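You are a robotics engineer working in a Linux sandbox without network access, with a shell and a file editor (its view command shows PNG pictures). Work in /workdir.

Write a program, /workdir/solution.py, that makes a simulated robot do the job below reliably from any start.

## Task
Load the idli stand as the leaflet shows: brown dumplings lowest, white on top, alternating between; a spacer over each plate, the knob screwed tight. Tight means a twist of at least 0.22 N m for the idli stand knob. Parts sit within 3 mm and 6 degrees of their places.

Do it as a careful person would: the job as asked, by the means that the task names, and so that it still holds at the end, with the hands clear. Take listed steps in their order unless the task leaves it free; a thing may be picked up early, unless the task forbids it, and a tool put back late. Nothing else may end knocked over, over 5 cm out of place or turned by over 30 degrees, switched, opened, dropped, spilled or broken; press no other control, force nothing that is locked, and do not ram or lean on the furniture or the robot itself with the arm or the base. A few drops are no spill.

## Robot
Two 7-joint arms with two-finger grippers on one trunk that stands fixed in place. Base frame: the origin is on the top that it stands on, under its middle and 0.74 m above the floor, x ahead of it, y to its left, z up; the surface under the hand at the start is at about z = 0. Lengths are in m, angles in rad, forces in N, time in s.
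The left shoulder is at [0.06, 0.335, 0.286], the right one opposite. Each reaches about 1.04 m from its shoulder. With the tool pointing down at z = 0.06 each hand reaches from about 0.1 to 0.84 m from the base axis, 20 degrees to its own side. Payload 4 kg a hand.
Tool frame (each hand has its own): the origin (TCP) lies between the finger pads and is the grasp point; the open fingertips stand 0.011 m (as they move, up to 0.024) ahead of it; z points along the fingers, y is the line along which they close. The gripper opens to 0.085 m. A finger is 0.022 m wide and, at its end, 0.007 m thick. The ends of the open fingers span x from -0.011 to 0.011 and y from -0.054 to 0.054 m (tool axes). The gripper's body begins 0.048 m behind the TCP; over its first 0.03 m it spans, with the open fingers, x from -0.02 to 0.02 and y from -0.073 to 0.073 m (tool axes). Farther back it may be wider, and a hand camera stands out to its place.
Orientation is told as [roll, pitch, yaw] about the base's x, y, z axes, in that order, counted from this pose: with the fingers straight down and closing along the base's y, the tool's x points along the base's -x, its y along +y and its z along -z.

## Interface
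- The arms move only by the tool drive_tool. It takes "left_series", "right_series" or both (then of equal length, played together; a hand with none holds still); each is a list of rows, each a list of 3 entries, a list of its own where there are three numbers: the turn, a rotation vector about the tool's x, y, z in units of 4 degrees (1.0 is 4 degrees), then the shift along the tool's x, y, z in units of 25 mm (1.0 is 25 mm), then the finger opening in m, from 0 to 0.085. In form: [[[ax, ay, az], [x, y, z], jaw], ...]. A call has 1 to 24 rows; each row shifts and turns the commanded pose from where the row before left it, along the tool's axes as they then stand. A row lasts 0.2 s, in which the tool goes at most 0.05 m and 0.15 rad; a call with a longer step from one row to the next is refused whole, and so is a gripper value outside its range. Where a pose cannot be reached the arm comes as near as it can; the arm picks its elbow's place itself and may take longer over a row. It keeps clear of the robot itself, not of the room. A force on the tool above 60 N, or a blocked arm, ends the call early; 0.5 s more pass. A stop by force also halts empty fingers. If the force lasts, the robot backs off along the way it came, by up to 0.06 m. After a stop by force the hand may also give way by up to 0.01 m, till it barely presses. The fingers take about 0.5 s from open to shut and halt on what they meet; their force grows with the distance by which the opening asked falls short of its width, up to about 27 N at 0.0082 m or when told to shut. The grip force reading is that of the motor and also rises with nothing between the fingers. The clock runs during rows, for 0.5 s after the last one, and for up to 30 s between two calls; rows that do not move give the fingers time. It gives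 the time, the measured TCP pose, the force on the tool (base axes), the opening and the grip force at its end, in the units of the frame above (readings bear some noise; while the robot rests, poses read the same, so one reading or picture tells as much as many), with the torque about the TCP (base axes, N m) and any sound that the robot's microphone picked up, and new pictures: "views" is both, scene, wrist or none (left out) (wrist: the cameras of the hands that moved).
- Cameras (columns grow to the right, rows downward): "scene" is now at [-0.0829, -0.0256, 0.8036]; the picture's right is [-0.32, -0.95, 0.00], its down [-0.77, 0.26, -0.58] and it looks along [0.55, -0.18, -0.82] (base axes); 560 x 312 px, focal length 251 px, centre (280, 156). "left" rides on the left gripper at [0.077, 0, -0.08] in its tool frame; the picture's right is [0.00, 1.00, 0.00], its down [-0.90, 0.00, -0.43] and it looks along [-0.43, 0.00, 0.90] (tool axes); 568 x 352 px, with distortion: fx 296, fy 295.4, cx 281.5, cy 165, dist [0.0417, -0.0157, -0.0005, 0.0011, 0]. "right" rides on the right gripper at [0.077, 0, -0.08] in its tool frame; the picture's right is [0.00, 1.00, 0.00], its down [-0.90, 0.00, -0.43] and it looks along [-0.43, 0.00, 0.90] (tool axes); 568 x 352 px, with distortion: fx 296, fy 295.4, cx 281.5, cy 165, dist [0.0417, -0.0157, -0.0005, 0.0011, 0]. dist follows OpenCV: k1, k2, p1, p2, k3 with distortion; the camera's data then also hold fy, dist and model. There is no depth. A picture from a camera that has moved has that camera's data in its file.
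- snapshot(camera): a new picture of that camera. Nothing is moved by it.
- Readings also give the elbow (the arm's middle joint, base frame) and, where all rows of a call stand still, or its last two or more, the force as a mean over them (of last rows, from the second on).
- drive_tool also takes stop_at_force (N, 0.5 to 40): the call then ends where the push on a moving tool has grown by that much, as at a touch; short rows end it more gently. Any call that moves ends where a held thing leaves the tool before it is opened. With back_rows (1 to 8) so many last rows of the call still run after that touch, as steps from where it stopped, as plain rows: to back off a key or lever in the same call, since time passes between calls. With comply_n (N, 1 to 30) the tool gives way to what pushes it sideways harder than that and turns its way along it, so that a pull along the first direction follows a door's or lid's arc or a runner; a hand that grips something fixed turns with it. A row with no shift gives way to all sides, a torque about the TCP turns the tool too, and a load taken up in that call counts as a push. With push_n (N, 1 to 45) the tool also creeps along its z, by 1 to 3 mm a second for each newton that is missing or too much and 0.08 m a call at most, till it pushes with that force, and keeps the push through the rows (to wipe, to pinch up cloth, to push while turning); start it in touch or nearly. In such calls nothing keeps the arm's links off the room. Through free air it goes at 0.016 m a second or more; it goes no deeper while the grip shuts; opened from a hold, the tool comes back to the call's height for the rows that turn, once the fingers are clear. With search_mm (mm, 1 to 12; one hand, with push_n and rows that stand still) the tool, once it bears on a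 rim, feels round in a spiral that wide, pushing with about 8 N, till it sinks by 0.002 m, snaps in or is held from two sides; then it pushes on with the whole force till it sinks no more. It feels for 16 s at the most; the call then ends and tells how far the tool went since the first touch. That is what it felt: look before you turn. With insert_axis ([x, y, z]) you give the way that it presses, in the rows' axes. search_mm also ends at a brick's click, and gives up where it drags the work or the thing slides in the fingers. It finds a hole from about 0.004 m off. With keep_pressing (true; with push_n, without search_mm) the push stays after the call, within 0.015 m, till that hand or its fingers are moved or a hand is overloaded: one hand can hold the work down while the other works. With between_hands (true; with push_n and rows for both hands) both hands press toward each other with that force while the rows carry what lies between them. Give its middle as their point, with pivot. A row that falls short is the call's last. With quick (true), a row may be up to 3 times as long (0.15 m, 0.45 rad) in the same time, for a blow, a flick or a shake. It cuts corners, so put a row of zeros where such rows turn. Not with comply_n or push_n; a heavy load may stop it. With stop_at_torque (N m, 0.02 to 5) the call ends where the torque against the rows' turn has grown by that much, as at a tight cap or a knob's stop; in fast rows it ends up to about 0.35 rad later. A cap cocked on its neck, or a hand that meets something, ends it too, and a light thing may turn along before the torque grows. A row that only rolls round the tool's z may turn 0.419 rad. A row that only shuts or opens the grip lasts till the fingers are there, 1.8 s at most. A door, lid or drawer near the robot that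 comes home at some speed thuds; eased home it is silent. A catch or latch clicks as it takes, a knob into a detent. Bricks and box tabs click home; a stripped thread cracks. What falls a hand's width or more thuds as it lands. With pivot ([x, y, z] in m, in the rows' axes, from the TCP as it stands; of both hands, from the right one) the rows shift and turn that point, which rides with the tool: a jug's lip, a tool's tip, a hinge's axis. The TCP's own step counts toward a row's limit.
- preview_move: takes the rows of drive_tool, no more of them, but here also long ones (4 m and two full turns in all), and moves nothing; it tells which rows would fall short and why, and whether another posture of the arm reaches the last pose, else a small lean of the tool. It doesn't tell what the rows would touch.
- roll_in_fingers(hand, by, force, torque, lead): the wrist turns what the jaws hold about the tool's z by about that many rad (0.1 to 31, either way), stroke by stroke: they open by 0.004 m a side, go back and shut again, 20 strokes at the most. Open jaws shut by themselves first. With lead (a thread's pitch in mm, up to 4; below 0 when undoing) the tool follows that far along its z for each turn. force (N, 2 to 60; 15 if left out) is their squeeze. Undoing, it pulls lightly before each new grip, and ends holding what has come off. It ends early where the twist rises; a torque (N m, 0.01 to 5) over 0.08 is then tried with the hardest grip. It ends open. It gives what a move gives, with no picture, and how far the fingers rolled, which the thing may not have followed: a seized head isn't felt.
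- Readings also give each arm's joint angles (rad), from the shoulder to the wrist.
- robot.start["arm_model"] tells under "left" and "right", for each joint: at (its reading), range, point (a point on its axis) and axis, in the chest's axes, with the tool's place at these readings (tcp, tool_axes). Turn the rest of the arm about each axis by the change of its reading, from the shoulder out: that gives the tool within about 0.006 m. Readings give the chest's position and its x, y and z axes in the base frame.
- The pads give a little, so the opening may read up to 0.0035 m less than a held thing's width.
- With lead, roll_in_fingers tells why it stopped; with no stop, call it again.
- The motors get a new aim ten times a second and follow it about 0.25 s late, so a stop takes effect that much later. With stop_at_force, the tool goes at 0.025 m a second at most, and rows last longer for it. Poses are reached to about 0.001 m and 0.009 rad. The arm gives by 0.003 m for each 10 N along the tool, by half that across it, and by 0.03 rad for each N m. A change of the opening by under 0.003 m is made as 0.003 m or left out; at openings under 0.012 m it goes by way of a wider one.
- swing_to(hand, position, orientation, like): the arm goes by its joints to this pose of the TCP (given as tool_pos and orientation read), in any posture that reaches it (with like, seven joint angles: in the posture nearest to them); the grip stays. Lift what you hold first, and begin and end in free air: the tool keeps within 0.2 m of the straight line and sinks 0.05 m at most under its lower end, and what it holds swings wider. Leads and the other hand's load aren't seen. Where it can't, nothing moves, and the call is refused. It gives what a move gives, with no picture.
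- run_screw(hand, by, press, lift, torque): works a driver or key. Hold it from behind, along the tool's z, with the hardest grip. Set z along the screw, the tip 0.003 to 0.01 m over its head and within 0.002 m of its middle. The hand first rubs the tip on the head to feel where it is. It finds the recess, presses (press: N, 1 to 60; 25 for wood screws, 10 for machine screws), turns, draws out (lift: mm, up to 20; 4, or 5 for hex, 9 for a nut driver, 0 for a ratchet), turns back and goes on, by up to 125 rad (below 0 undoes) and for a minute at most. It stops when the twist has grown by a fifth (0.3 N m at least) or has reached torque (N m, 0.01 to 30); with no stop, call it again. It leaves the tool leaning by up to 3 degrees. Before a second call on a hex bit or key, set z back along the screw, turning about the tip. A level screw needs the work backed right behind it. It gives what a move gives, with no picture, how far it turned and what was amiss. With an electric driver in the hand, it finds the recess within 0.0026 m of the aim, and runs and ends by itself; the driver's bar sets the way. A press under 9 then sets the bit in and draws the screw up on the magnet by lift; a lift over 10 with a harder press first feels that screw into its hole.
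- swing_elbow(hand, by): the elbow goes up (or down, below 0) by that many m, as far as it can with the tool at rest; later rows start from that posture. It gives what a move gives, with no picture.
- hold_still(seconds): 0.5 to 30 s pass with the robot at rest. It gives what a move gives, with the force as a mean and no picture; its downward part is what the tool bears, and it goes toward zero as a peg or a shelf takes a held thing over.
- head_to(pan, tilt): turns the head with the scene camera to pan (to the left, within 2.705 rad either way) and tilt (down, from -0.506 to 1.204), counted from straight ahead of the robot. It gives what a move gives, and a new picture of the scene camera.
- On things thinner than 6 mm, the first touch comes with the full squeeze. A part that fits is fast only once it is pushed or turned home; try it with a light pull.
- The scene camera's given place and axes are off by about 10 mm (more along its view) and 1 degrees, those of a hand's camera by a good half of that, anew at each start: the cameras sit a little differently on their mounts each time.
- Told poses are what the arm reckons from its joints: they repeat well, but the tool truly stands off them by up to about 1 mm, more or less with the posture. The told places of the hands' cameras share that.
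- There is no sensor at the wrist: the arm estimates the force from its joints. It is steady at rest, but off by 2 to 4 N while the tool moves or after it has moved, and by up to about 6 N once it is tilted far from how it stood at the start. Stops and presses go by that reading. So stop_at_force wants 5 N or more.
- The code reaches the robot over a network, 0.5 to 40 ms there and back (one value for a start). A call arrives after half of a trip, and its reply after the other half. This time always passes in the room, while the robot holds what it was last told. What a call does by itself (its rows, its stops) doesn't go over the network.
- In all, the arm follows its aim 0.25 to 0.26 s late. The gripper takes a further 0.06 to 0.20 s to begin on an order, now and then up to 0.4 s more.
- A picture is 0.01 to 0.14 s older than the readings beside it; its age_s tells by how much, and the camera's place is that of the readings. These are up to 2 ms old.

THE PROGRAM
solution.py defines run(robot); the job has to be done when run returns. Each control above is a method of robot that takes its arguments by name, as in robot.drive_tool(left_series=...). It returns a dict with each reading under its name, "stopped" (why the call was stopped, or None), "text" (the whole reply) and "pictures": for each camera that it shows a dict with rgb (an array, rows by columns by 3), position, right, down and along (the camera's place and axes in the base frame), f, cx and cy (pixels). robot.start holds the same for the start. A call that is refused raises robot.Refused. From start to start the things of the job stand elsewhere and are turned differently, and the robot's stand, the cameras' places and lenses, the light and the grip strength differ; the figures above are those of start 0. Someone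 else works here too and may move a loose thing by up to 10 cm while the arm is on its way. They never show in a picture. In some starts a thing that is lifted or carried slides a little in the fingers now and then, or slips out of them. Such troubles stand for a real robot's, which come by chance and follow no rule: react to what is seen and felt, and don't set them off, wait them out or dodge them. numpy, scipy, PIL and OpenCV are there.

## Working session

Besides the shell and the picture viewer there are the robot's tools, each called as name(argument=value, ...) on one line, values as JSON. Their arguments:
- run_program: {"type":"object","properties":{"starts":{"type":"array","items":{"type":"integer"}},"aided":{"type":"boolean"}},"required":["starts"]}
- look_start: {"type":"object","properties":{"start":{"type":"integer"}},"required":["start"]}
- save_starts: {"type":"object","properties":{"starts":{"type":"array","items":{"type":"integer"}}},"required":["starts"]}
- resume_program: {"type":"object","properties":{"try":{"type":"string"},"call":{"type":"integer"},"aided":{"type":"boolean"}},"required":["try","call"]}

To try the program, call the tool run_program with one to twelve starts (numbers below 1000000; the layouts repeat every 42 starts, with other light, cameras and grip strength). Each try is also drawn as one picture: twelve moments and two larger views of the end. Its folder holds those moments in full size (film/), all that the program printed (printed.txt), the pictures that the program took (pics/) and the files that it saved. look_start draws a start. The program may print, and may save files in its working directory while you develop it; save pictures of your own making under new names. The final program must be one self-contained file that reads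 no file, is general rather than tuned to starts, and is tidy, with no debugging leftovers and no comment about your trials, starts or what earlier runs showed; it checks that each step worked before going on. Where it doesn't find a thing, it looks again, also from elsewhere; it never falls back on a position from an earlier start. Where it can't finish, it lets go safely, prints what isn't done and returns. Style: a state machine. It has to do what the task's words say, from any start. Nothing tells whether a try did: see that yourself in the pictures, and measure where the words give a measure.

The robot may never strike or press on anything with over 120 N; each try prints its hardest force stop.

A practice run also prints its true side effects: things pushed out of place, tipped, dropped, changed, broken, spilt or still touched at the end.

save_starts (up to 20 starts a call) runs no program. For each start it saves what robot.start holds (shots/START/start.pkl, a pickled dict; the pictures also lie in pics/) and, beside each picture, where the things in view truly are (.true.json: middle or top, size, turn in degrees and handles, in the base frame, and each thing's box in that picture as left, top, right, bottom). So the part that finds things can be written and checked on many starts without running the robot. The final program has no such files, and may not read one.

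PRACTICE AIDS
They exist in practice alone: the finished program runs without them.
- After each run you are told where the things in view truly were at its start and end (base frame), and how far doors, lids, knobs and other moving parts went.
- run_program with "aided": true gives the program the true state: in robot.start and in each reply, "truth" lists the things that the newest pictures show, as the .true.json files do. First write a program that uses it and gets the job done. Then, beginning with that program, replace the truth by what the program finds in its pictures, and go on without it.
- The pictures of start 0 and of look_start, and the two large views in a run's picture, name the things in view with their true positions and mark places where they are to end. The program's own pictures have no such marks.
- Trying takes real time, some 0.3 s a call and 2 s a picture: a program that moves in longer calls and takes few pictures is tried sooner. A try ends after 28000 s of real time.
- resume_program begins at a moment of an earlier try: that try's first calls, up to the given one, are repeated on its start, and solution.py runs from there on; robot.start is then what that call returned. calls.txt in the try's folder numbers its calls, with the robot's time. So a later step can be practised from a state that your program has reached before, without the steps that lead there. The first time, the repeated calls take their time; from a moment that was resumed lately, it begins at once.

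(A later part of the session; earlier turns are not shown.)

```bash
cd /workdir; cat src/f_things.py; cat src/f_when_seen.py
```

```text
# ---------------------------------------------------------------- the parts

PLATE_FACE, HUB_TOP, HUB_RADIUS = 0.012, 0.026, 0.011
WELL_CIRCLE, WELL_FLOOR = 0.046, 0.002
COLLAR_TOP, ROD_TOP, ROD_RADIUS, TIER = 0.022, 0.163, 0.004, 0.044
ROD_SHOULDER = 0.152        # above it the rod is a thinner thread
STEAM_HOLES = np.vstack([ring(0.052, PLATE_FACE, 4), ring(0.064, PLATE_FACE, 4, 6 * DEG),
                         ring(0.064, PLATE_FACE, 4, -6 * DEG)])


@dataclass(frozen=True)
class Kind:
    """A kind of part: its shape and how it is held."""
    name: str
    profile: tuple          # (radius, height) points of its outline, from the base up
    rough: float            # how far the true outline strays from that
    width: float            # between the fingers when held
    clear: float            # the opening with which the fingers go round it
    bite: float             # how far above its base the fingers end
    leans: tuple            # leans of the tool in degrees, the best first
    rests: tuple = ()       # tilts in degrees at which it lies when it has toppled

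    @property
    def radius(self):
        return max(r for r, _ in self.profile)

    @property
    def waist(self):
        """The height at which it is widest."""
        return float(np.mean([z for r, z in self.profile if r == self.radius]))

    @property
    def height(self):
        return self.profile[-1][1]


DUMPLING = dict(profile=((0.011, 0), (0.0160, 0.005), (0.0178, 0.012), (0.0158, 0.019), (0.009, 0.027), (0.001, 0.033)),
                rough=0.0007, width=0.035, clear=0.048, bite=0.0075, leans=(0, 10, -10, 20, -20, 30, -30, 40, 50),
                rests=(73, 92, 135))
PLATE = Kind("plate", ((0.066, 0), (0.082, PLATE_FACE - 0.001), (0.082, PLATE_FACE), (HUB_RADIUS, HUB_TOP)),
             0.0001, 0.022, 0.044, 0.0147, (40, 47, 34, 54, 61, 68))
SPACER = Kind("spacer", ((0.011, 0), (0.011, 0.018)),
              0.0001, 0.022, 0.042, 0.003, (40, 47, 34, 54, 61, 20, 0, -20, 68), (90,))
KNOB = Kind("knob", ((0.0105, 0), (0.018, 0.014), (0.018, 0.025), (0.016, 0.027)),
            0.0005, 0.0355, 0.054, 0.008, (0, 20, -20, 40, -35, 55, 66), (62, 90, 180))
BROWN = Kind("brown dumpling", **DUMPLING)
WHITE = Kind("white dumpling", **DUMPLING)
STAND = Kind("stand", ((0.062, 0), (0.062, 0.003), (HUB_RADIUS, COLLAR_TOP)), 0.0001, 0.007, 0.040, 0.130, (47, 54, 61))
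DUMPLINGS = (BROWN, WHITE)


@dataclass(eq=False)
class Thing:
    """One part: the middle of its base and its own axes. A plate's x axis points to steam holes."""
    kind: Kind
    at: np.ndarray
    axes: np.ndarray = field(default_factory=lambda: np.eye(3))
    doubt: bool = False     # whether it has fallen, and has not been looked at closely since
    credit: int = 1         # how many pictures may fail to show it before it counts as gone

    @property
    def yaw(self):
        return bearing((0, 0), self.axes[:, 0])

    @property
    def tilt(self):
        return float(np.arccos(np.clip(self.axes[2, 2], -1, 1)))

    @property
    def middle(self):
        return self.place(self.kind.waist * UP)

    @property
    def bottom(self):
        """The height of its lowest point."""
        sine = np.sin(self.tilt)
        return self.at[2] + min(z * self.axes[2, 2] - radius * sine for radius, z in self.kind.profile)

    @property
    def upset(self):
        """Whether it has toppled, or may have."""
        return self.doubt or self.tilt > 30 * DEG

    def place(self, points):
        """Points of the part's own frame, in the frame that the part is given in."""
        return self.at + points @ self.axes.T

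    def moved(self, motion):
        """The part after a shift (first three numbers) and a turn about its middle (last three)."""
        spin = rotation(motion[3:])
        return Thing(self.kind, self.middle + motion[:3] + spin @ (self.at - self.middle), spin @ self.axes)

    def seen_from(self, position, axes):
        return Thing(self.kind, (self.at - position) @ axes, axes.T @ self.axes)

    def carried_to(self, position, axes):
        return Thing(self.kind, position + axes @ self.at, axes @ self.axes)

    def skin(self, count=72):
        """Points on its surface, in its own frame."""
        return np.vstack([ring(radius, z, count) for radius, z in self.kind.profile])

    def posts(self):
        """Upright cylinders (x, y, radius, top) that hold it."""
        x, y, z = self.at
        if self.kind is PLATE:
            return [(x, y, PLATE.radius, z + PLATE_FACE), (x, y, HUB_RADIUS, z + HUB_TOP)]
        if self.kind is STAND:
            return [(x, y, STAND.radius, 0.008), (x, y, 0.035, 0.016), (x, y, HUB_RADIUS, COLLAR_TOP),
                    (x, y, ROD_RADIUS, ROD_TOP)]
        points = self.place(self.skin(12))
        return [(*self.middle[:2], np.hypot(*(points - self.middle)[:, :2].T).max(), points[:, 2].max())]

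    def balls(self):
        """Balls that hold it, for when it is carried."""
        if self.kind is PLATE:
            rim = np.vstack([ring(0.071, 0.008, 16), ring(0.035, 0.008, 6)])
            return np.c_[self.place(rim), np.full(len(rim), 0.012)]
        if self.kind is STAND:
            return np.c_[self.place(ring(0.052, 0.010, 12)), np.full(12, 0.010)]
        return np.array([[*self.middle, self.kind.radius + 0.002]])


def well_of(plate, index):
    return plate.place(ring(WELL_CIRCLE, WELL_FLOOR, 4, 45 * DEG)[index])


def resting(kind, middle, floor, tilt=0.0, heading=0.0):
    """A part that lies on a floor, tilted toward a heading."""
    part = Thing(kind, np.zeros(3), turn(2, heading) @ turn(1, tilt))
    part.at = at_height(middle - part.middle, floor - part.bottom)
    return part


def finger_drop(kind, lean):
    """How far below the TCP the fingers' lowest corner is while they hold this kind of part."""
    return fingertip(kind.width) * np.cos(lean) + 0.011 * np.abs(np.sin(lean))


def grip_offset(kind, heading, lean):
    """From the middle of a part's base to the TCP, with the pads' lowest corner on the part's axis."""
    axes = tool_axes(heading, lean)
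    corner = -0.011 * np.clip(lean / (35 * DEG), -1, 1)
    offset = -axes[..., 0] * corner - axes[..., 2] * fingertip(kind.width)
    offset[..., 2] = kind.bite + finger_drop(kind, lean)
    return offset

# ---------------------------------------------------------------- finding parts in pictures

def freedom(shifts=(), spins=(), axes=np.eye(3)):
    """The ways a part may differ from a guess: likely shifts along and turns about the given axes."""
    rows = [np.r_[size * axis, 0, 0, 0] for size, axis in zip(shifts, axes.T) if size]
    return np.array(rows + [np.r_[0, 0, 0, size * axis] for size, axis in zip(spins, axes.T) if size])


STANDING = freedom((0.02, 0.02), (0, 0, 0.2))
STACKED = freedom((0.02, 0.02, 0.002), (0.02, 0.02, 0.2))


@dataclass
class Sighting:
    """A part as fitted to one picture."""
    thing: Thing
    shown: float            # the share of its outline that the picture shows
    support: float          # the share of that which lies on an edge
    holes: dict             # of a plate: the pixels of the steam holes that were found
    inside: dict            # its colour
    outside: dict           # the colour round it
    leeway: float           # by how much its height may be off

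    def contrast(self, name):
        return self.inside[name] - self.outside[name]


def outline(view, thing, count=48):
    """Points of a part (in its own frame) on its outline in a picture, and the outward normals there."""
    points, normals = thing.skin(), ring(1, 0, count)[:, :2]
    return points[(view.project(thing.place(points)) @ normals.T).argmax(0)], normals


def nearest_edges(view, pixels, normals, reach, shade=None):
    """The likeliest colour edge along each normal: how far out it lies, and how strong it is.

    With `shade`, an image of the view, the edges are those at which it falls off outward.
    """
    steps = np.arange(-np.ceil(reach) - 1, np.ceil(reach) + 1.1, 0.5)
    lines = pixels[:, None] + normals[:, None] * steps[:, None]
    aside = normals[:, None, ::-1] * (1, -1)
    values = sum(view.sample(view.colour if shade is None else shade, lines + side * aside) for side in (-1, 0, 1)) / 3
    slope = -np.gradient(values, 0.5, axis=1)
    if shade is None:
        slope = np.linalg.norm(slope, axis=-1) / (values[..., 0].mean(1)[:, None] + 15)
    before, here, after = slope[:, :-2], slope[:, 1:-1], slope[:, 2:]
    peaks = np.where((here >= before) & (here > after) & view.shows(lines)[:, 1:-1], here, 0)
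    best = np.arange(len(pixels)), (peaks * np.exp(-(steps[1:-1] / reach) ** 2)).argmax(1)
    bend = np.minimum(before[best] + after[best] - 2 * here[best], -1e-6)
    return steps[1:-1][best[1]] + np.clip(0.25 * (before[best] - after[best]) / bend, -0.3, 0.3), peaks[best]


def steam_holes(view, plate, slack, scales=(1.0,)):
    """Looks for the pattern of holes on a plate's face; returns the plate that fits and the holes' pixels."""
    step = 0.0005
    face = level_grid((0, 0), step * np.ceil((0.072 * max(scales) + slack) / step), step, PLATE_FACE)
    pixels = view.project(plate.place(face))
    picture = view.sample(view.colour, pixels)
    blur = [cv2.GaussianBlur(picture, (0, 0), size / step) for size in (0.0009, 0.0022)]
    spot = (blur[0] - blur[1]) / (blur[1][..., :1] + 15)
    strength = np.hypot(np.minimum(spot[..., 0], 0), np.linalg.norm(spot[..., 1:], axis=-1))
    strength *= ndimage.minimum_filter(view.shows(pixels), 11)
    peaks = (strength == ndimage.maximum_filter(strength, 7)) & (strength > 0.018)
    if peaks.sum() < 3:
        return plate, {}
    distance, nearest = ndimage.distance_transform_edt(~peaks, step, return_indices=True)
    matches = np.minimum(strength[tuple(nearest)], 0.08) * np.exp(-(distance / 0.0014) ** 2)
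    shifts = level_grid((0, 0), slack, 0.001).reshape(-1, 3)
    turns = np.arange(-45, 45) * DEG
    patterns = np.multiply.outer(scales, STEAM_HOLES @ np.swapaxes(turn(2, turns), 1, 2))

    def cells(points):
        return np.round(points[..., 1::-1] / step).astype(int) @ (len(face), 1)

    places = cells(patterns)[:, :, None] + cells(shifts)[:, None] + matches.size // 2
    best = np.unravel_index(matches.ravel()[places].sum(-1).argmax(), places.shape[:3])
    found = {}
    for index in np.flatnonzero(distance.ravel()[places[best]] < 0.0016):
        row, column = nearest.reshape(2, -1)[:, places[best][index]]
        patch = np.s_[max(row - 4, 0):row + 5, max(column - 4, 0):column + 5]
        weights = np.maximum(strength[patch] - 0.5 * strength[row, column], 0)[..., None]
        found[index] = (pixels[patch] * weights).sum((0, 1)) / weights.sum()
    middle = view.origin + (plate.place(shifts[best[2]] + PLATE_FACE * UP) - view.origin) / scales[best[0]]
    return Thing(PLATE, middle - PLATE_FACE * plate.axes[:, 2], plate.axes @ turn(2, turns[best[1]])), found


def fit(view, guess, ways=STANDING, reach=0.004):
    """Moves a guess, in the given ways, until it lies on the part's edges and holes in a picture."""
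    scale = view.scale_at(guess.middle)
    noise = np.hypot(0.5, guess.kind.rough * scale)
    shade = None
    if guess.kind in DUMPLINGS and ways is STANDING and guess.bottom > COLLAR_TOP:   # not the well's rim
        shade = view.light if guess.kind is WHITE else view.redness + 0.02 * view.colour[..., 1]
    if guess.kind in (PLATE, STAND) and not view.trusted:       # the camera may be off along its view
        ways, reach = np.vstack([ways, np.r_[0.012 * view.axes[:, 2], 0, 0, 0]]), max(reach, 0.008)
    amounts, thing, holes = np.zeros(len(ways) + 1), guess, {}
    rounds = [max(reach * scale, 3), max(reach * scale / 2, 3 * noise), 3 * noise]
    for number, span in enumerate(rounds):
        if guess.kind is PLATE and number:
            turned, holes = steam_holes(view, thing, 0.003 if number == 1 else 0.001)
            guess, thing = (Thing(PLATE, part.at, part.axes @ thing.axes.T @ turned.axes) for part in (guess, thing))
        points, normals = outline(view, thing)
        pixels = view.project(thing.place(points))
        shown = view.shows(pixels - 2 * normals) & view.shows(pixels + 2 * normals)
        if shown.sum() < 8:
            return None
        offsets, strength = nearest_edges(view, pixels, normals, span, shade)
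        edges = (pixels * normals).sum(1) + offsets
        weights = shown * np.minimum(strength / 0.06, 1) / noise * (0.4 if len(holes) > 4 else 1)
        marks, targets = STEAM_HOLES[list(holes)], np.reshape(list(holes.values()), (-1, 2))

        def misses(amounts):
            part = guess.moved(amounts[:-1] @ ways)
            seen = view.project(part.place(np.vstack([points, marks])))
            off_edge = (seen[:len(points)] * normals).sum(1) + amounts[-1] * noise / 2 - edges
            return np.r_[weights * off_edge, (seen[len(points):] - targets).ravel() / 0.4, amounts]

        amounts = least_squares(misses, amounts, loss="cauchy", f_scale=span / noise / 2, xtol=1e-3, ftol=1e-3).x
        thing = guess.moved(amounts[:-1] @ ways)
        left = np.abs(misses(amounts)[:len(points)]) / np.maximum(weights, 1e-6)
        support = ((left < max(span / 1.5, 2 * noise)) & (strength > 0.025))[shown].mean()
        if support < 0.4:
            return None
    middle = view.project(thing.middle)
    inner = np.vstack([middle + share * (pixels[shown] - middle) for share in (0.55, 0.75)])
    outer = (pixels + normals * (2.5 + 0.0015 * scale))[shown]
    inside, outside = ({name: float(np.median(view.sample(getattr(view, name), band)))
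                        for name in ("light", "warmth", "redness", "yellowness")} for band in (inner, outer))
    return Sighting(thing, shown.mean(), support, holes, inside, outside, 0.005 if view.trusted else 0.025)


def prominence(view, kind):
    """A picture in which this kind of part is bright against the table and the tray."""
    if kind is SPACER:
        return view.yellowness * (view.redness > -0.05)
    if kind is KNOB:
        return -0.5 * view.light - view.warmth
    if kind is WHITE:
        return view.light - 0.5 * view.warmth
    if kind is BROWN:
        return 2 * (np.minimum(view.redness, 0.15) - view.yellowness)
    return 0.3 * view.light - view.warmth


def disc_contrast(values, counts, step, radius, least=(0.4, 0.4)):
    """On a grid, by how much a disc's values pass those round it; nan where too few cells count."""
    radii = np.linalg.norm(level_grid((0, 0), step * np.ceil((1.2 * radius + 0.0075) / step), step), axis=-1)
    counts, means = counts.astype(np.float32), []
    for area, enough in zip((radii < radius, (radii > radius + step) & (radii < radii[0].min() + step / 2)), least):
        total, share = (cv2.filter2D(image, -1, area / area.sum(), borderType=cv2.BORDER_CONSTANT)
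                        for image in (values * counts, counts))
        means.append(total / np.where(share > enough, share, np.nan))
    return means[0] - means[1]


def roundness(colours, step, radius):
    """On a grid, how well the edges round each cell run along a circle."""
    colours = cv2.GaussianBlur(colours, (0, 0), 0.8)
    down, right = np.gradient(colours, axis=(0, 1)) / (colours[..., :1] + 15)
    edges = ((right + 1j * down) ** 2).sum(-1) / ((right ** 2 + down ** 2).sum(-1) + 0.0004)
    offsets = level_grid((0, 0), step * np.ceil(1.5 * radius / step), step) @ (1, 1j, 0)
    band = np.exp(-((np.abs(offsets) - radius) / 0.002) ** 2)
    circle = band / band.sum() * np.exp(2j * np.angle(offsets))
    return sum(cv2.filter2D(part(edges).astype(np.float32), -1, part(circle)) for part in (np.real, np.imag))


def blobs(view, kind, z):
    """Pixels where a picture has a blob like this kind of part standing at height z, the likeliest first."""
    def canvas(step, spread):
        half = min(spread * (view.origin[2] - z), 0.5)
        return view.project(level_grid(view.onto([view.centre], z)[0], half, step, z + kind.waist))

    def peaks(pixels, step, score, least):
        score = np.nan_to_num(score)
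        best = (score == ndimage.maximum_filter(score, int(2 * kind.radius / step))) & (score > least)
        return [pixel for pixel in pixels[best][np.argsort(-score[best])] if coloured_like(view, kind, pixel, z)]

    step = 0.004 if kind.radius > 0.05 else 0.0025
    pixels = canvas(step, 1.4)
    contrast = disc_contrast(view.sample(prominence(view, kind), pixels), view.shows(pixels), step, kind.radius)
    found = peaks(pixels, step, contrast, 0.12)[:9]
    if kind is BROWN:       # on the table's wood it shows more by its round outline than by its colour
        step = 0.0015
        pixels = canvas(step, 1.0)
        redness, yellowness = (view.sample(image, pixels) for image in (view.redness, view.yellowness))
        brown = view.shows(pixels) & (ndimage.uniform_filter(redness) > 0.16) & (yellowness < 0.3)
        score = roundness(view.sample(view.colour, pixels), step, kind.radius) + 6 * np.minimum(
            disc_contrast(-yellowness, ndimage.binary_erosion(brown), step, kind.radius - 0.0015, (0.75, 0.3)), 0.08)
        found = peaks(pixels, step, score, 0.5)[:3] + found
    return found


def has_colours(kind, redness, yellowness):
    if kind is SPACER:
        return redness > 0 and yellowness > 0.4
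    if kind is BROWN:
        return redness > 0.16 and yellowness < 0.2
    return -0.15 < redness < 0.18 and abs(yellowness) < 0.35


def coloured_like(view, kind, pixel, z):
    """Whether the patch round a pixel has the colours of this kind of part."""
    patch = pixel + ring(0.55 * kind.radius * view.focal[0] / (view.origin[2] - z), 0, 12)[:, :2]
    return has_colours(kind, *(np.median(view.sample(image, patch)) for image in (view.redness, view.yellowness)))


def recognised(sighting):
    """Whether a fit has the outline and the colours of its kind, and stands out as that kind does."""
    if sighting is None:
        return False
    kind = sighting.thing.kind
    if kind is PLATE and len(sighting.holes) >= 6 and sighting.support > 0.5:
        return True
    lighter, warmer = sighting.contrast("light"), sighting.contrast("warmth")
    stands_out = {WHITE: lighter > 0.3, KNOB: lighter < 0.05 and lighter + warmer < -0.35,
                  PLATE: warmer < -0.12, STAND: warmer < -0.12}.get(kind, True)
    return (sighting.shown > 0.45 and sighting.support > 0.8 and stands_out
            and has_colours(kind, sighting.inside["redness"], sighting.inside["yellowness"]))


def confirmed(sighting):
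    """Whether a fit bears out a part that is known to be about there; glare may wash out its colours."""
    return recognised(sighting) or sighting is not None and sighting.shown > 0.45 and sighting.support > 0.85 and (
        abs(sighting.contrast("light")) + abs(sighting.contrast("warmth")) > 0.12)


def in_fingers(sighting):
    """Whether a fit shows the part that should be between the fingers."""
    if sighting is None or sighting.thing.kind is PLATE:
        return sighting is not None and len(sighting.holes) >= 3 and sighting.support > 0.6
    return sighting.support > 0.62 and has_colours(
        sighting.thing.kind, sighting.inside["redness"], sighting.inside["yellowness"])


def in_place(sighting, goal):
    """Whether a fit shows the part at or near its goal on the stand, where steel is all round it."""
    if sighting is None or abs(sighting.thing.at[2] - goal.at[2]) > sighting.leeway:
        return False
    if goal.kind in (PLATE, STAND):
        unmoved = gap(sighting.thing.at, goal.at) < 0.004 and sighting.shown > 0.22 and sighting.support > 0.9
        return unmoved or recognised(sighting) and (goal.kind is STAND or len(sighting.holes) >= 3)
    return (sighting.support > 0.65 and (goal.kind is not WHITE or sighting.contrast("light") > 0.15)
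            and has_colours(goal.kind, sighting.inside["redness"], sighting.inside["yellowness"]))


def spot(view, kind, floor):
    """The parts of one kind in a picture; floor(point) is the height that a part there stands on."""
    found = []
    for pixel in blobs(view, kind, floor(None)):
        z = floor(view.onto([pixel], floor(None) + kind.waist)[0])
        sighting = fit(view, Thing(kind, at_height(view.onto([pixel], z + kind.waist)[0], z)), reach=0.005)
        if recognised(sighting) and all(gap(sighting.thing.at, other.thing.at) > kind.radius for other in found):
            sighting.thing.at[2] = z
            found.append(sighting)
    return found


def blobs_near(view, part, within):
    """A part moved to each of the blobs of its kind that are near it, the nearest first."""
    pixels = blobs(view, part.kind, part.bottom)
    shifts = view.onto(pixels, part.middle[2]) - part.middle if pixels else []
    return [Thing(part.kind, part.at + shift, part.axes) for shift in sorted(shifts, key=np.linalg.norm)
            if np.linalg.norm(shift) < within]


def find_near(view, guess, ways, accept, others=()):
    """Fits a part at its expected place; failing that, where its like shows nearby, away from the others."""
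    def by_holes(plate):
        plate, holes = steam_holes(view, plate, 0.016, (1.0,) if view.trusted else np.arange(0.88, 1.13, 0.02))
        return [plate] if len(holes) >= 5 else []

    first = by_holes(guess) if guess.kind is PLATE and not view.trusted else []
    sighting = fit(view, first[0], ways, 0.003) if first else fit(view, guess, ways, 0.007)
    if accept(sighting):
        return sighting
    guesses = blobs_near(view, guess, 0.15)
    if guess.kind is PLATE:
        guesses = chain(chain.from_iterable(map(by_holes, [guess] + guesses[:3])), guesses)
    for moved in guesses:
        sighting = fit(view, moved, ways, 0.005)
        if accept(sighting) and recognised(sighting) and all(gap(moved.at, other.at) > 0.03 for other in others):
            return sighting
    return None


def evenly(corners, count):
    """Evenly spaced pixels along a closed line, and its normals there."""
    corners = np.vstack([corners, corners[:1]])
    run = np.r_[0, np.cumsum(np.linalg.norm(np.diff(corners, axis=0), axis=1))]
    pixels = np.stack([np.interp(np.linspace(0, run[-1], count, endpoint=False), run, axis) for axis in corners.T], -1)
    along = np.roll(pixels, 1, 0) - np.roll(pixels, -1, 0)
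    return pixels, along[:, ::-1] * (1, -1) / np.maximum(np.linalg.norm(along, axis=1, keepdims=True), 1e-6)


def edge_match(view, part):
    """How well a picture's edges run along the outline and base of a part, and the part shifted to fit."""
    skin = view.project(part.place(part.skin(36)))
    lines = [evenly(cv2.convexHull(skin.astype(np.float32))[:, 0], 60)]
    if (view.origin - part.at) @ part.axes[:, 2] < 0:
        lines.append(evenly(skin[:36], 24))
    pixels, normals = map(np.vstack, zip(*lines))
    shifts = level_grid((0, 0), 0.005 * view.scale_at(part.middle), 1.0)[..., :2].reshape(-1, 1, 2)
    right, down = (view.sample(slope, pixels + shifts) for slope in view.slopes)
    across = np.linalg.norm(right * normals[:, :1] + down * normals[:, 1:], axis=-1)
    along = np.linalg.norm(right * normals[:, 1:] - down * normals[:, :1], axis=-1)
    scores = ((across - along) / (across + along + 0.05) * view.shows(pixels + shifts)).mean(1)
    shifted = view.onto(view.project(part.middle) + shifts[scores.argmax()], part.middle[2])[0]
    return scores.max(), Thing(part.kind, part.at + shifted - part.middle, part.axes)


def pleats(view, dumpling):
    """How plainly the ten pleats of an upright dumpling show round its tip, from 0 to 1."""
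    heights = np.arange(0.015, 0.0291, 0.002)
    radii = np.interp(heights, *np.array(dumpling.kind.profile).T[::-1])
    rings = np.array([ring(radius, z, 60) for radius, z in zip(radii, heights)])
    shifts = level_grid((0, 0), 0.002 * view.scale_at(dumpling.middle), 1.0)[..., :2].reshape(-1, 1, 1, 2)
    pixels = view.project(dumpling.place(rings)) + shifts
    light = view.sample(view.light, pixels)
    ripple = (light - ndimage.uniform_filter1d(light, 6, axis=-1, mode="wrap")) * view.shows(pixels)
    power = np.abs(np.fft.rfft(np.clip(ripple, -0.03, 0.03).mean(1), axis=-1)) ** 2
    return float((power[:, 10] / (power[:, 3:20].sum(1) + 1e-9)).max())


def attitude(views, guess, poses=None):
    """How a part lies near a guess, or None if the pictures show none. The first picture tells its place.

    `poses` are the pairs of tilt and heading to choose from; if left out, all in which it can rest.
    """
    kind = guess.kind
    poses = poses or [(0.0, 0.0)] + [(tilt * DEG, heading * DEG) for tilt in kind.rests
                                     for heading in range(0, 360 if tilt < 180 else 1, 15)]
    scores, parts = np.zeros(len(poses)), None
    for view in views:
        places = [guess] + [blob for blob in blobs_near(view, guess, 0.02)[:1] if gap(blob.at, guess.at) > 0.002]
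        matches = [max((edge_match(view, resting(kind, place.middle, guess.bottom, *pose)) for place in places),
                       key=itemgetter(0)) for pose in poses]
        scores += [score for score, _ in matches]
        if kind in DUMPLINGS and poses[0][0] == 0:
            scores[0] += 0.2 * (pleats(view, matches[0][1]) - 0.27)
        parts = parts or [part for _, part in matches]
    return parts[scores.argmax()] if scores.max() / len(views) > (0.16 if kind is BROWN else 0.25) else None


def measure_mount(views, sightings, plate):
    """A hand camera's mount, and the scatter in pixels, from its pictures of one plate at rest.

    The holes of one picture share the arm's error, so their mean counts for less than their pattern.
    """
    ways = freedom((0.01, 0.01, 0.0005), (0, 0, 0.1))
    spread = np.array([0.01, 0.01, 0.01, 0.006, 0.006, 0.01])

    def pixel_misses(amounts):
        part = plate.moved(amounts[6:] @ ways)
        for view, sighting in zip(views, sightings):
            view.remount(amounts[:6] * spread)
            yield view.project(part.place(STEAM_HOLES[list(sighting.holes)])) - list(sighting.holes.values())

    def misses(amounts):
        return np.concatenate([amounts] + [np.r_[off.mean(0) / 0.6, (off - off.mean(0)).ravel() / 0.2]
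                                           for off in pixel_misses(amounts)])

    amounts = least_squares(misses, np.zeros(6 + len(ways)), loss="soft_l1", f_scale=2.0).x
    return amounts[:6] * spread, np.percentile(np.abs(np.vstack(list(pixel_misses(amounts)))), 80)
```

```bash
cd /workdir; cat src/a_head.py src/d_view.py; cat dev/w.py; cat dev/build.py; cat dev/ed.py
```

```text
"""Loads the idli stand: three plates, a spacer and four dumplings on each, then the knob.

Layers, from the bottom up: geometry, arm model, obstacles, cameras and detectors, motion,
and the state machine (class Job) that works through the leaflet's steps.
Lengths are in metres and angles in radians, in the robot's base frame unless noted.
"""
from contextlib import suppress
from dataclasses import dataclass, field
from enum import Enum
from functools import cached_property
from itertools import chain, islice, product
from operator import attrgetter, itemgetter

import cv2
import numpy as np
from scipy import ndimage
from scipy.optimize import least_squares
from scipy.sparse.csgraph import dijkstra
from scipy.spatial.transform import Rotation

SIDES = ("left", "right")
UP = np.array([0.0, 0.0, 1.0])
DEG = np.pi / 180


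# ---------------------------------------------------------------- geometry

def wrap(angle, period=2 * np.pi):
    return (angle + period / 2) % period - period / 2


def flat(heading):
    """Level unit vector(s) with the given heading."""
    return np.stack([np.cos(heading), np.sin(heading), np.zeros_like(heading)], -1)


def at_height(point, z):
    return np.array([point[0], point[1], z], float)


def gap(a, b):
    """Level distance between two points."""
    return float(np.hypot(a[0] - b[0], a[1] - b[1]))


def bearing(start, end):
    return float(np.arctan2(end[1] - start[1], end[0] - start[0]))


def turn(axis, angle):
    """Rotation matrices about the x (0), y (1) or z (2) axis."""
    angle = np.asarray(angle, float)
    i, j = (axis + 1) % 3, (axis + 2) % 3
    out = np.zeros(angle.shape + (3, 3))
    out[..., axis, axis] = 1
    out[..., i, i] = out[..., j, j] = np.cos(angle)
    out[..., j, i] = np.sin(angle)
    out[..., i, j] = -np.sin(angle)
    return out


def rotation(vector):
    return Rotation.from_rotvec(vector).as_matrix()


def rotation_vector(matrix):
    return Rotation.from_matrix(matrix).as_rotvec()


def tool_axes(heading, lean):
    """Fingers down, leaned toward the heading; a positive lean puts the camera on top."""
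    return turn(2, heading) @ turn(1, np.pi - np.asarray(lean)) @ turn(2, np.pi)


def ring(radius, z, count, phase=0.0):
    return radius * flat(phase + np.arange(count) * 2 * np.pi / count) + z * UP


FINGERS_DOWN = np.diag([-1.0, 1.0, -1.0])


def axes_from_angles(angles):
    return Rotation.from_euler("xyz", angles).as_matrix() @ FINGERS_DOWN


def angles_from_axes(axes):
    return Rotation.from_matrix(axes @ FINGERS_DOWN).as_euler("xyz")


# ---------------------------------------------------------------- pictures

class View:
    """One picture with its camera. `mount` corrects the camera's told pose (turn, shift)."""

    def __init__(self, picture, mount=None):
        self.picture = picture
        self.rgb = np.ascontiguousarray(picture["rgb"])
        self.size = np.array(self.rgb.shape[1::-1])
        self.focal = np.array([picture["f"], picture.get("fy") or picture["f"]], float)
        self.centre = np.array([picture["cx"], picture["cy"]], float)
        self.dist = np.zeros(5) if picture.get("dist") is None else np.array(picture["dist"], float)
        self.hidden = np.zeros(self.rgb.shape[:2], np.uint8)
        smooth = cv2.GaussianBlur(self.rgb.astype(np.float32), (0, 0), 0.7)
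        self.colour = smooth @ np.array([(1 / 3, 1 / 3, 1 / 3), (1.2, -1.2, 0), (0, 0.8, -0.8)], np.float32).T
        red, green, blue = cv2.split(np.log(smooth + 6))
        self.light = (red + green + blue) / 3
        self.redness = red - green
        self.warmth = red - blue
        self.yellowness = 2 * green - red - blue
        self.trusted = mount is not None
        self.remount(mount if self.trusted else np.zeros(6))

    @cached_property
    def slopes(self):
        """How fast the colour changes to the right and downward, against the brightness there."""
        colour = cv2.GaussianBlur(self.colour, (0, 0), 0.8)
        return [np.gradient(colour, axis=axis) / (colour[..., :1] + 15) for axis in (1, 0)]

    def remount(self, mount):
        told = np.array([self.picture[key] for key in ("right", "down", "along")], float).T
        self.axes = told @ rotation(mount[:3])
        self.origin = np.array(self.picture["position"], float) + told @ mount[3:]

    def project(self, points):
        """Pixels of points (..., 3); far outside the picture for what the lens cannot see."""
        local = (np.asarray(points, float) - self.origin) @ self.axes
        depth = np.maximum(local[..., 2], 1e-4)
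        x, y = local[..., 0] / depth, local[..., 1] / depth
        k1, k2, p1, p2, k3 = self.dist
        r2 = np.minimum(x * x + y * y, 2.0)
        scale = 1 + r2 * (k1 + r2 * (k2 + r2 * k3))
        xc, yc = np.clip(x, -2, 2), np.clip(y, -2, 2)
        u = x * scale + 2 * p1 * xc * yc + p2 * (r2 + 2 * xc * xc)
        v = y * scale + 2 * p2 * xc * yc + p1 * (r2 + 2 * yc * yc)
        return np.clip(np.stack([u, v], -1) * self.focal + self.centre, -3e3, 3e3)

    def rays(self, pixels):
        matrix = np.array([[self.focal[0], 0, self.centre[0]], [0, self.focal[1], self.centre[1]], [0, 0, 1]])
        ideal = cv2.undistortPoints(np.array(pixels, float).reshape(-1, 1, 2), matrix, self.dist)[:, 0]
        return np.c_[ideal, np.ones(len(ideal))] @ self.axes.T

    def onto(self, pixels, z):
        """Where these pixels' rays meet the level plane at height z."""
        rays = self.rays(pixels)
        return self.origin + rays * ((z - self.origin[2]) / np.minimum(rays[:, 2], -1e-3))[:, None]

    def scale_at(self, point):
        """Pixels per metre at a point."""
        return self.focal[0] / max(float((point - self.origin) @ self.axes[:, 2]), 1e-3)

    def sample(self, image, pixels):
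        """Interpolated values of an image of this view at pixels (..., 2)."""
        pixels = np.asarray(pixels, np.float32)
        grid = pixels.reshape(-1, pixels.shape[-2] if pixels.ndim > 1 else 1, 2)
        values = cv2.remap(image, grid, None, cv2.INTER_LINEAR, borderMode=cv2.BORDER_REPLICATE)
        return values.reshape(pixels.shape[:-1] + image.shape[2:])

    def shows(self, pixels):
        """Which pixels are inside the picture and not covered by the robot."""
        inside = ((pixels >= 1) & (pixels <= self.size - 2)).all(-1)
        return inside & (self.sample(self.hidden, pixels) == 0)

    def cover(self, points):
        """Marks what a convex body with these corners covers."""
        ahead = points[(points - self.origin) @ self.axes[:, 2] > 0.01]
        if len(ahead) > 2:
            cv2.fillConvexPoly(self.hidden, cv2.convexHull(self.project(ahead).round().astype(np.int32)), 255)

    def hide(self, balls):
        """Marks what these balls cover."""
        for ball in balls:
            sight = ball[:3] - self.origin
            distance = np.linalg.norm(sight)
            if distance > 1.2 * ball[3] and sight @ self.axes[:, 2] > 0.2 * distance:
                across = np.linalg.svd(sight[None])[2][1:]
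                self.cover(ball[:3] + ring(ball[3], 0, 16)[:, :2] @ across)

import pickle as _pk, time as _tm, traceback as _tb
_KINDS={'idli stand foot':STAND,'idli plate':PLATE,'brass spacer':SPACER,'ragi dumpling':BROWN,'rice dumpling':WHITE,'idli stand knob':KNOB}
def _thing(t):
    k=_KINDS[t['name']]; th=Thing(k,at_height(t['centre'],0 if k is STAND else t['centre'][2]-k.height/2),turn(2,np.radians(t['yaw']))); th.raw=t; return th
def run(robot):
    np.set_printoptions(precision=1,suppress=True,linewidth=200)
    log=open('log.txt','w',buffering=1); looks=[]; G={'truth':[],'state':'','calls':0}; t0=_tm.time()
    def L(*a): print(*a,file=log)
    def mm(v): return (np.asarray(v)*1e3).round(1)
    def err(th):
        c=[t for t in G['truth'] if t.kind is th.kind]
        if not c: return 'n/a'
        t=min(c,key=lambda t:np.linalg.norm(t.at-th.at))
        return f"{mm(th.at-t.at)}"+(f" yaw{wrap(th.yaw-t.yaw,np.pi/2)/DEG:.1f}" if th.kind is PLATE else '')+f" tilt{th.tilt/DEG:.0f}/{t.raw['tilt']}"
    class R:
        Refused=robot.Refused; start=robot.start
        def __getattr__(s,name):
            def f(**kw):
                r=getattr(robot,name)(**kw); G['calls']+=1
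                if r.get('truth') is not None: G['truth']=[_thing(t) for t in r['truth'] if t['name'] in _KINDS]; G['raw']=r['truth']
                x=[l[:100] for l in r.get('text','').split('\n') if 'heard' in l or 'went since' in l]
                if name=='swing_to' and np.linalg.norm(np.array(r[kw['hand']+'_tool_pos'])-kw['position'])>0.004: L('     swing off',G['calls'],mm(np.array(r[kw['hand']+'_tool_pos'])-kw['position']),np.round(kw['like'],2).tolist(),r[kw['hand']+'_joint angles'])
                if r.get('stopped') or x:
                    h=job.hand; L('     *',G['calls'],name,(r.get('stopped') or '')[:75],x or '',mm(r[h.side+'_tool_pos']),'F',r[h.side+'_ft_force'],'Tz',r[h.side+'_wrist_torque'][2],'w',r[h.side+'_width'],r[h.side+'_grasp_force'])
                return r
            return f
    job=Job(R()); W=job.world
    _look=Hand.look
    def look(h):
        v=_look(h); looks.append(dict(pic=v.picture,pose=h.pose,width=h.width,side=h.side,mount=h.mount,truth=G.get('raw'),state=G['state'],done=job.done,hidden=cv2.imencode('.png',v.hidden)[1],
            load=h.load and (h.load.kind.name,h.load.at.copy(),h.load.axes.copy()),things=[(t.kind.name,t.at.copy(),t.axes.copy(),t in W.stack) for t in W.things()]))
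        looks[-1]['pic']=dict(v.picture,rgb=cv2.imencode('.png',v.rgb)[1]); return v
    Hand.look=look
    _cl=Job.check_load
    def cl(s,v):
        a=s.hand.held; ok=_cl(s,v); L('   load',len(looks)-1,ok,'before',err(a),'after',err(s.hand.held),'w',s.hand.width,s.hand.reading('grasp_force')); return ok
    Job.check_load=cl
    _cal=globals()['measure_mount']
    def cal(v,s,p):
        m,sc=_cal(v,s,p); L('   mount',(m[:3]/DEG).round(2).tolist(),mm(m[3:]),'scatter %.2f'%sc,[len(x.holes) for x in s]); return m,sc
    globals()['measure_mount']=cal
    _th=Job.take_hold
    def th(h,k,*a):
        if job.plan and G['state']=='pick': L('   part err',err(job.plan.part))
        _th(h,k,*a); L('   hold',h.width,h.reading('grasp_force'))
    Job.take_hold=staticmethod(th)
    _lg=job.let_go
    def lg(o):
        if G['state']=='fill':
            T=[t for t in G['truth'] if t.kind is PLATE and abs(t.at[2]-W.top().at[2])<0.004]
            if T: G['well']=min((well_of(T[0],i) for i in range(4)),key=lambda w:gap(w,job.goal().at))
        _lg(o)
    job.let_go=lg
    _sg=job.sight_goal
    def sg(v):
        s=_sg(v)
        if s and s.thing.kind in DUMPLINGS: L('   seen off',mm(s.thing.at-job.goal().at)[:2],'%.1f'%(gap(s.thing.at,job.goal().at)*1e3),'sup %.2f shown %.2f pleats %.2f'%(s.support,s.shown,pleats(v,s.thing)))
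        return s
    job.sight_goal=sg
    def wrapstate(name):
        f=getattr(job,name)
        def g():
            G['state']=name; mir=len(W.mirages); n=len(looks); c=G['calls']
            if _tm.time()-t0>2700: raise RuntimeError('watchdog')
            try: r=f()
            except Trouble as e: L(f'{name} [{c}] looks {n}-{len(looks)-1} TROUBLE {e}',[(t.kind.name,mm(t.at).tolist(),t.raw['tilt']) for t in G['truth'] if t.raw['tilt']>2]); raise
            p=job.plan; x=''
            if name=='choose' and p: x=f'#{job.done} {p.part.kind.name} {p.side} lean {p.pick_lean/DEG:.0f}/{p.place_lean/DEG:.0f} cost {p.cost:.1f} from {mm(p.part.at)} to {mm(p.goal.at)} -> {r.name}'
            if name in('aim','carry','locate') and W.stand: x='top err '+err(W.top())
            if name=='inspect' and len(W.mirages)>mir: t=W.mirages[-1]; x=f'dismissed {t.kind.name} {mm(t.middle)} '+err(t)
            elif name=='inspect': t=W.loose[-1]; x=f'{t.kind.name} {mm(t.middle)} '+err(Thing(t.kind,t.middle-t.kind.waist*UP,t.axes))
            if name=='screw': x='2nd top err '+err(W.top())
            if name=='thread': x='plate/spacer '+str(mm(job.hand.pose[0]))
            if name=='check' and r is State.CHOOSE and W.stack:
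                t=W.stack[-1]; x='goal-truth '+err(t)+' top '+err(W.top())
                D=[d for d in G['truth'] if d.kind is t.kind and np.linalg.norm(d.at-t.at)<0.012]
                P=[q for q in G['truth'] if q.kind is PLATE and abs(q.at[2]-W.top().at[2])<0.004]
                if t.kind in DUMPLINGS and D and P: x+=f" INWELL {min(gap(D[0].at,well_of(P[0],i)) for i in range(4))*1e3:.1f}" 
            if name=='survey': x=f'table {mm(W.table.centre)} {W.table.heading/DEG:.0f} leaflet {mm(W.leaflet.centre)} tray {mm(W.tray.centre)} {W.tray.heading/DEG:.0f}'
            if name=='search': x=f'lacking {[W.lacking(k) for k in SUPPLY]}'
            if x or name not in('pick','set_down','fill'): L(f'{name} [{c}] looks {n}-{len(looks)-1} t{job.rig.state["t"]:.0f} r{_tm.time()-t0:.0f}',x)
            return r
        setattr(job,name,g)
    for st in State:
        if st is not State.END: wrapstate(st.name.lower())
    if RESUME:
        import re
        run_,i,first,side,*more=RESUME; ls=_pk.load(open(f'/workdir/runs/{run_}/looks.pkl','rb')); l=ls[i]
        t=[x for x in open(f'/workdir/runs/{run_}/log.txt') if x.startswith('survey') and 'table' in x][-1]; log.write(t)
        n=[float(x) for x in re.findall(r'-?\d+\.?\d*',t.split('table')[1])]
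        W.table=Patch(np.array(n[:3])/1e3,n[3]*DEG,TABLE_SIZE); W.leaflet=Patch(np.array(n[4:7])/1e3,n[3]*DEG,np.array([LEAFLET_WIDTH,LEAFLET_DEPTH])); W.tray=Patch(np.array(n[7:10])/1e3,n[10]*DEG,TRAY_SIZE)
        W.choose_parking(); KK={k.name:k for k in(PLATE,SPACER,KNOB,BROWN,WHITE,STAND)}
        for nme,a,x,stk in l['things']:
            t=Thing(KK[nme],a,x,credit=2)
            if t.kind is STAND: W.stand=t
            else: (W.stack if stk else W.loose).append(t)
        for q in ls[:i+1]: job.rig.hands[q['side']].mount=q['mount']
        job.done=len(W.stack); job.hand=job.rig.hands[side]; job.unsure=first=='CHECK'
        def begin():
            for code in more: exec(code,dict(globals(),job=job,W=W,L=L,G=G,mm=mm))
            return State[first]
        job.survey=begin
    try: job.run()
    except Exception: print(_tb.format_exc()[-900:]); L(_tb.format_exc())
    finally: _pk.dump(looks,open('looks.pkl','wb'))
    print('tilted',[(t.kind.name,mm(t.at).tolist(),t.raw['tilt']) for t in G['truth'] if t.raw['tilt']>2])
    print('done',job.done,'troubles',job.troubles,'real',round(_tm.time()-t0))
import glob,sys,os
core=''.join(open(f).read() for f in sorted(glob.glob('/workdir/src/*.py'))).rstrip()+'\n'
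open('/workdir/dev/core.py','w').write(core)
extra=''.join('\n\n'+open('/workdir/dev/'+f).read() for f in sys.argv[1:] if f!='final')
extra+=f"\nRESUME={os.environ.get('RESUME','None')}\n" if 'w.py' in sys.argv else ''
if len(sys.argv)>1: open('/workdir/solution.py','w').write(core+extra)
def sub(path, old, new):
    path='/workdir/src/'+path if '/' not in path else path
    s=open(path).read(); assert s.count(old)==1,(path,old,s.count(old)); open(path,'w').write(s.replace(old,new))
def between(path, first, last, new):
    path='/workdir/src/'+path if '/' not in path else path
    s=open(path).read(); assert s.count(first)==1,(first,s.count(first)); a=s.index(first); b=s.index(last,a) if last else len(s)
    open(path,'w').write(s[:a]+new+s[b:])
A,B,D,E,T,F,G,W,K,J='a_head.py b_arm.py d_view.py e_room.py f_things.py f_when_seen.py g_plan.py h_world.py k_rig.py m_job.py'.split()
```

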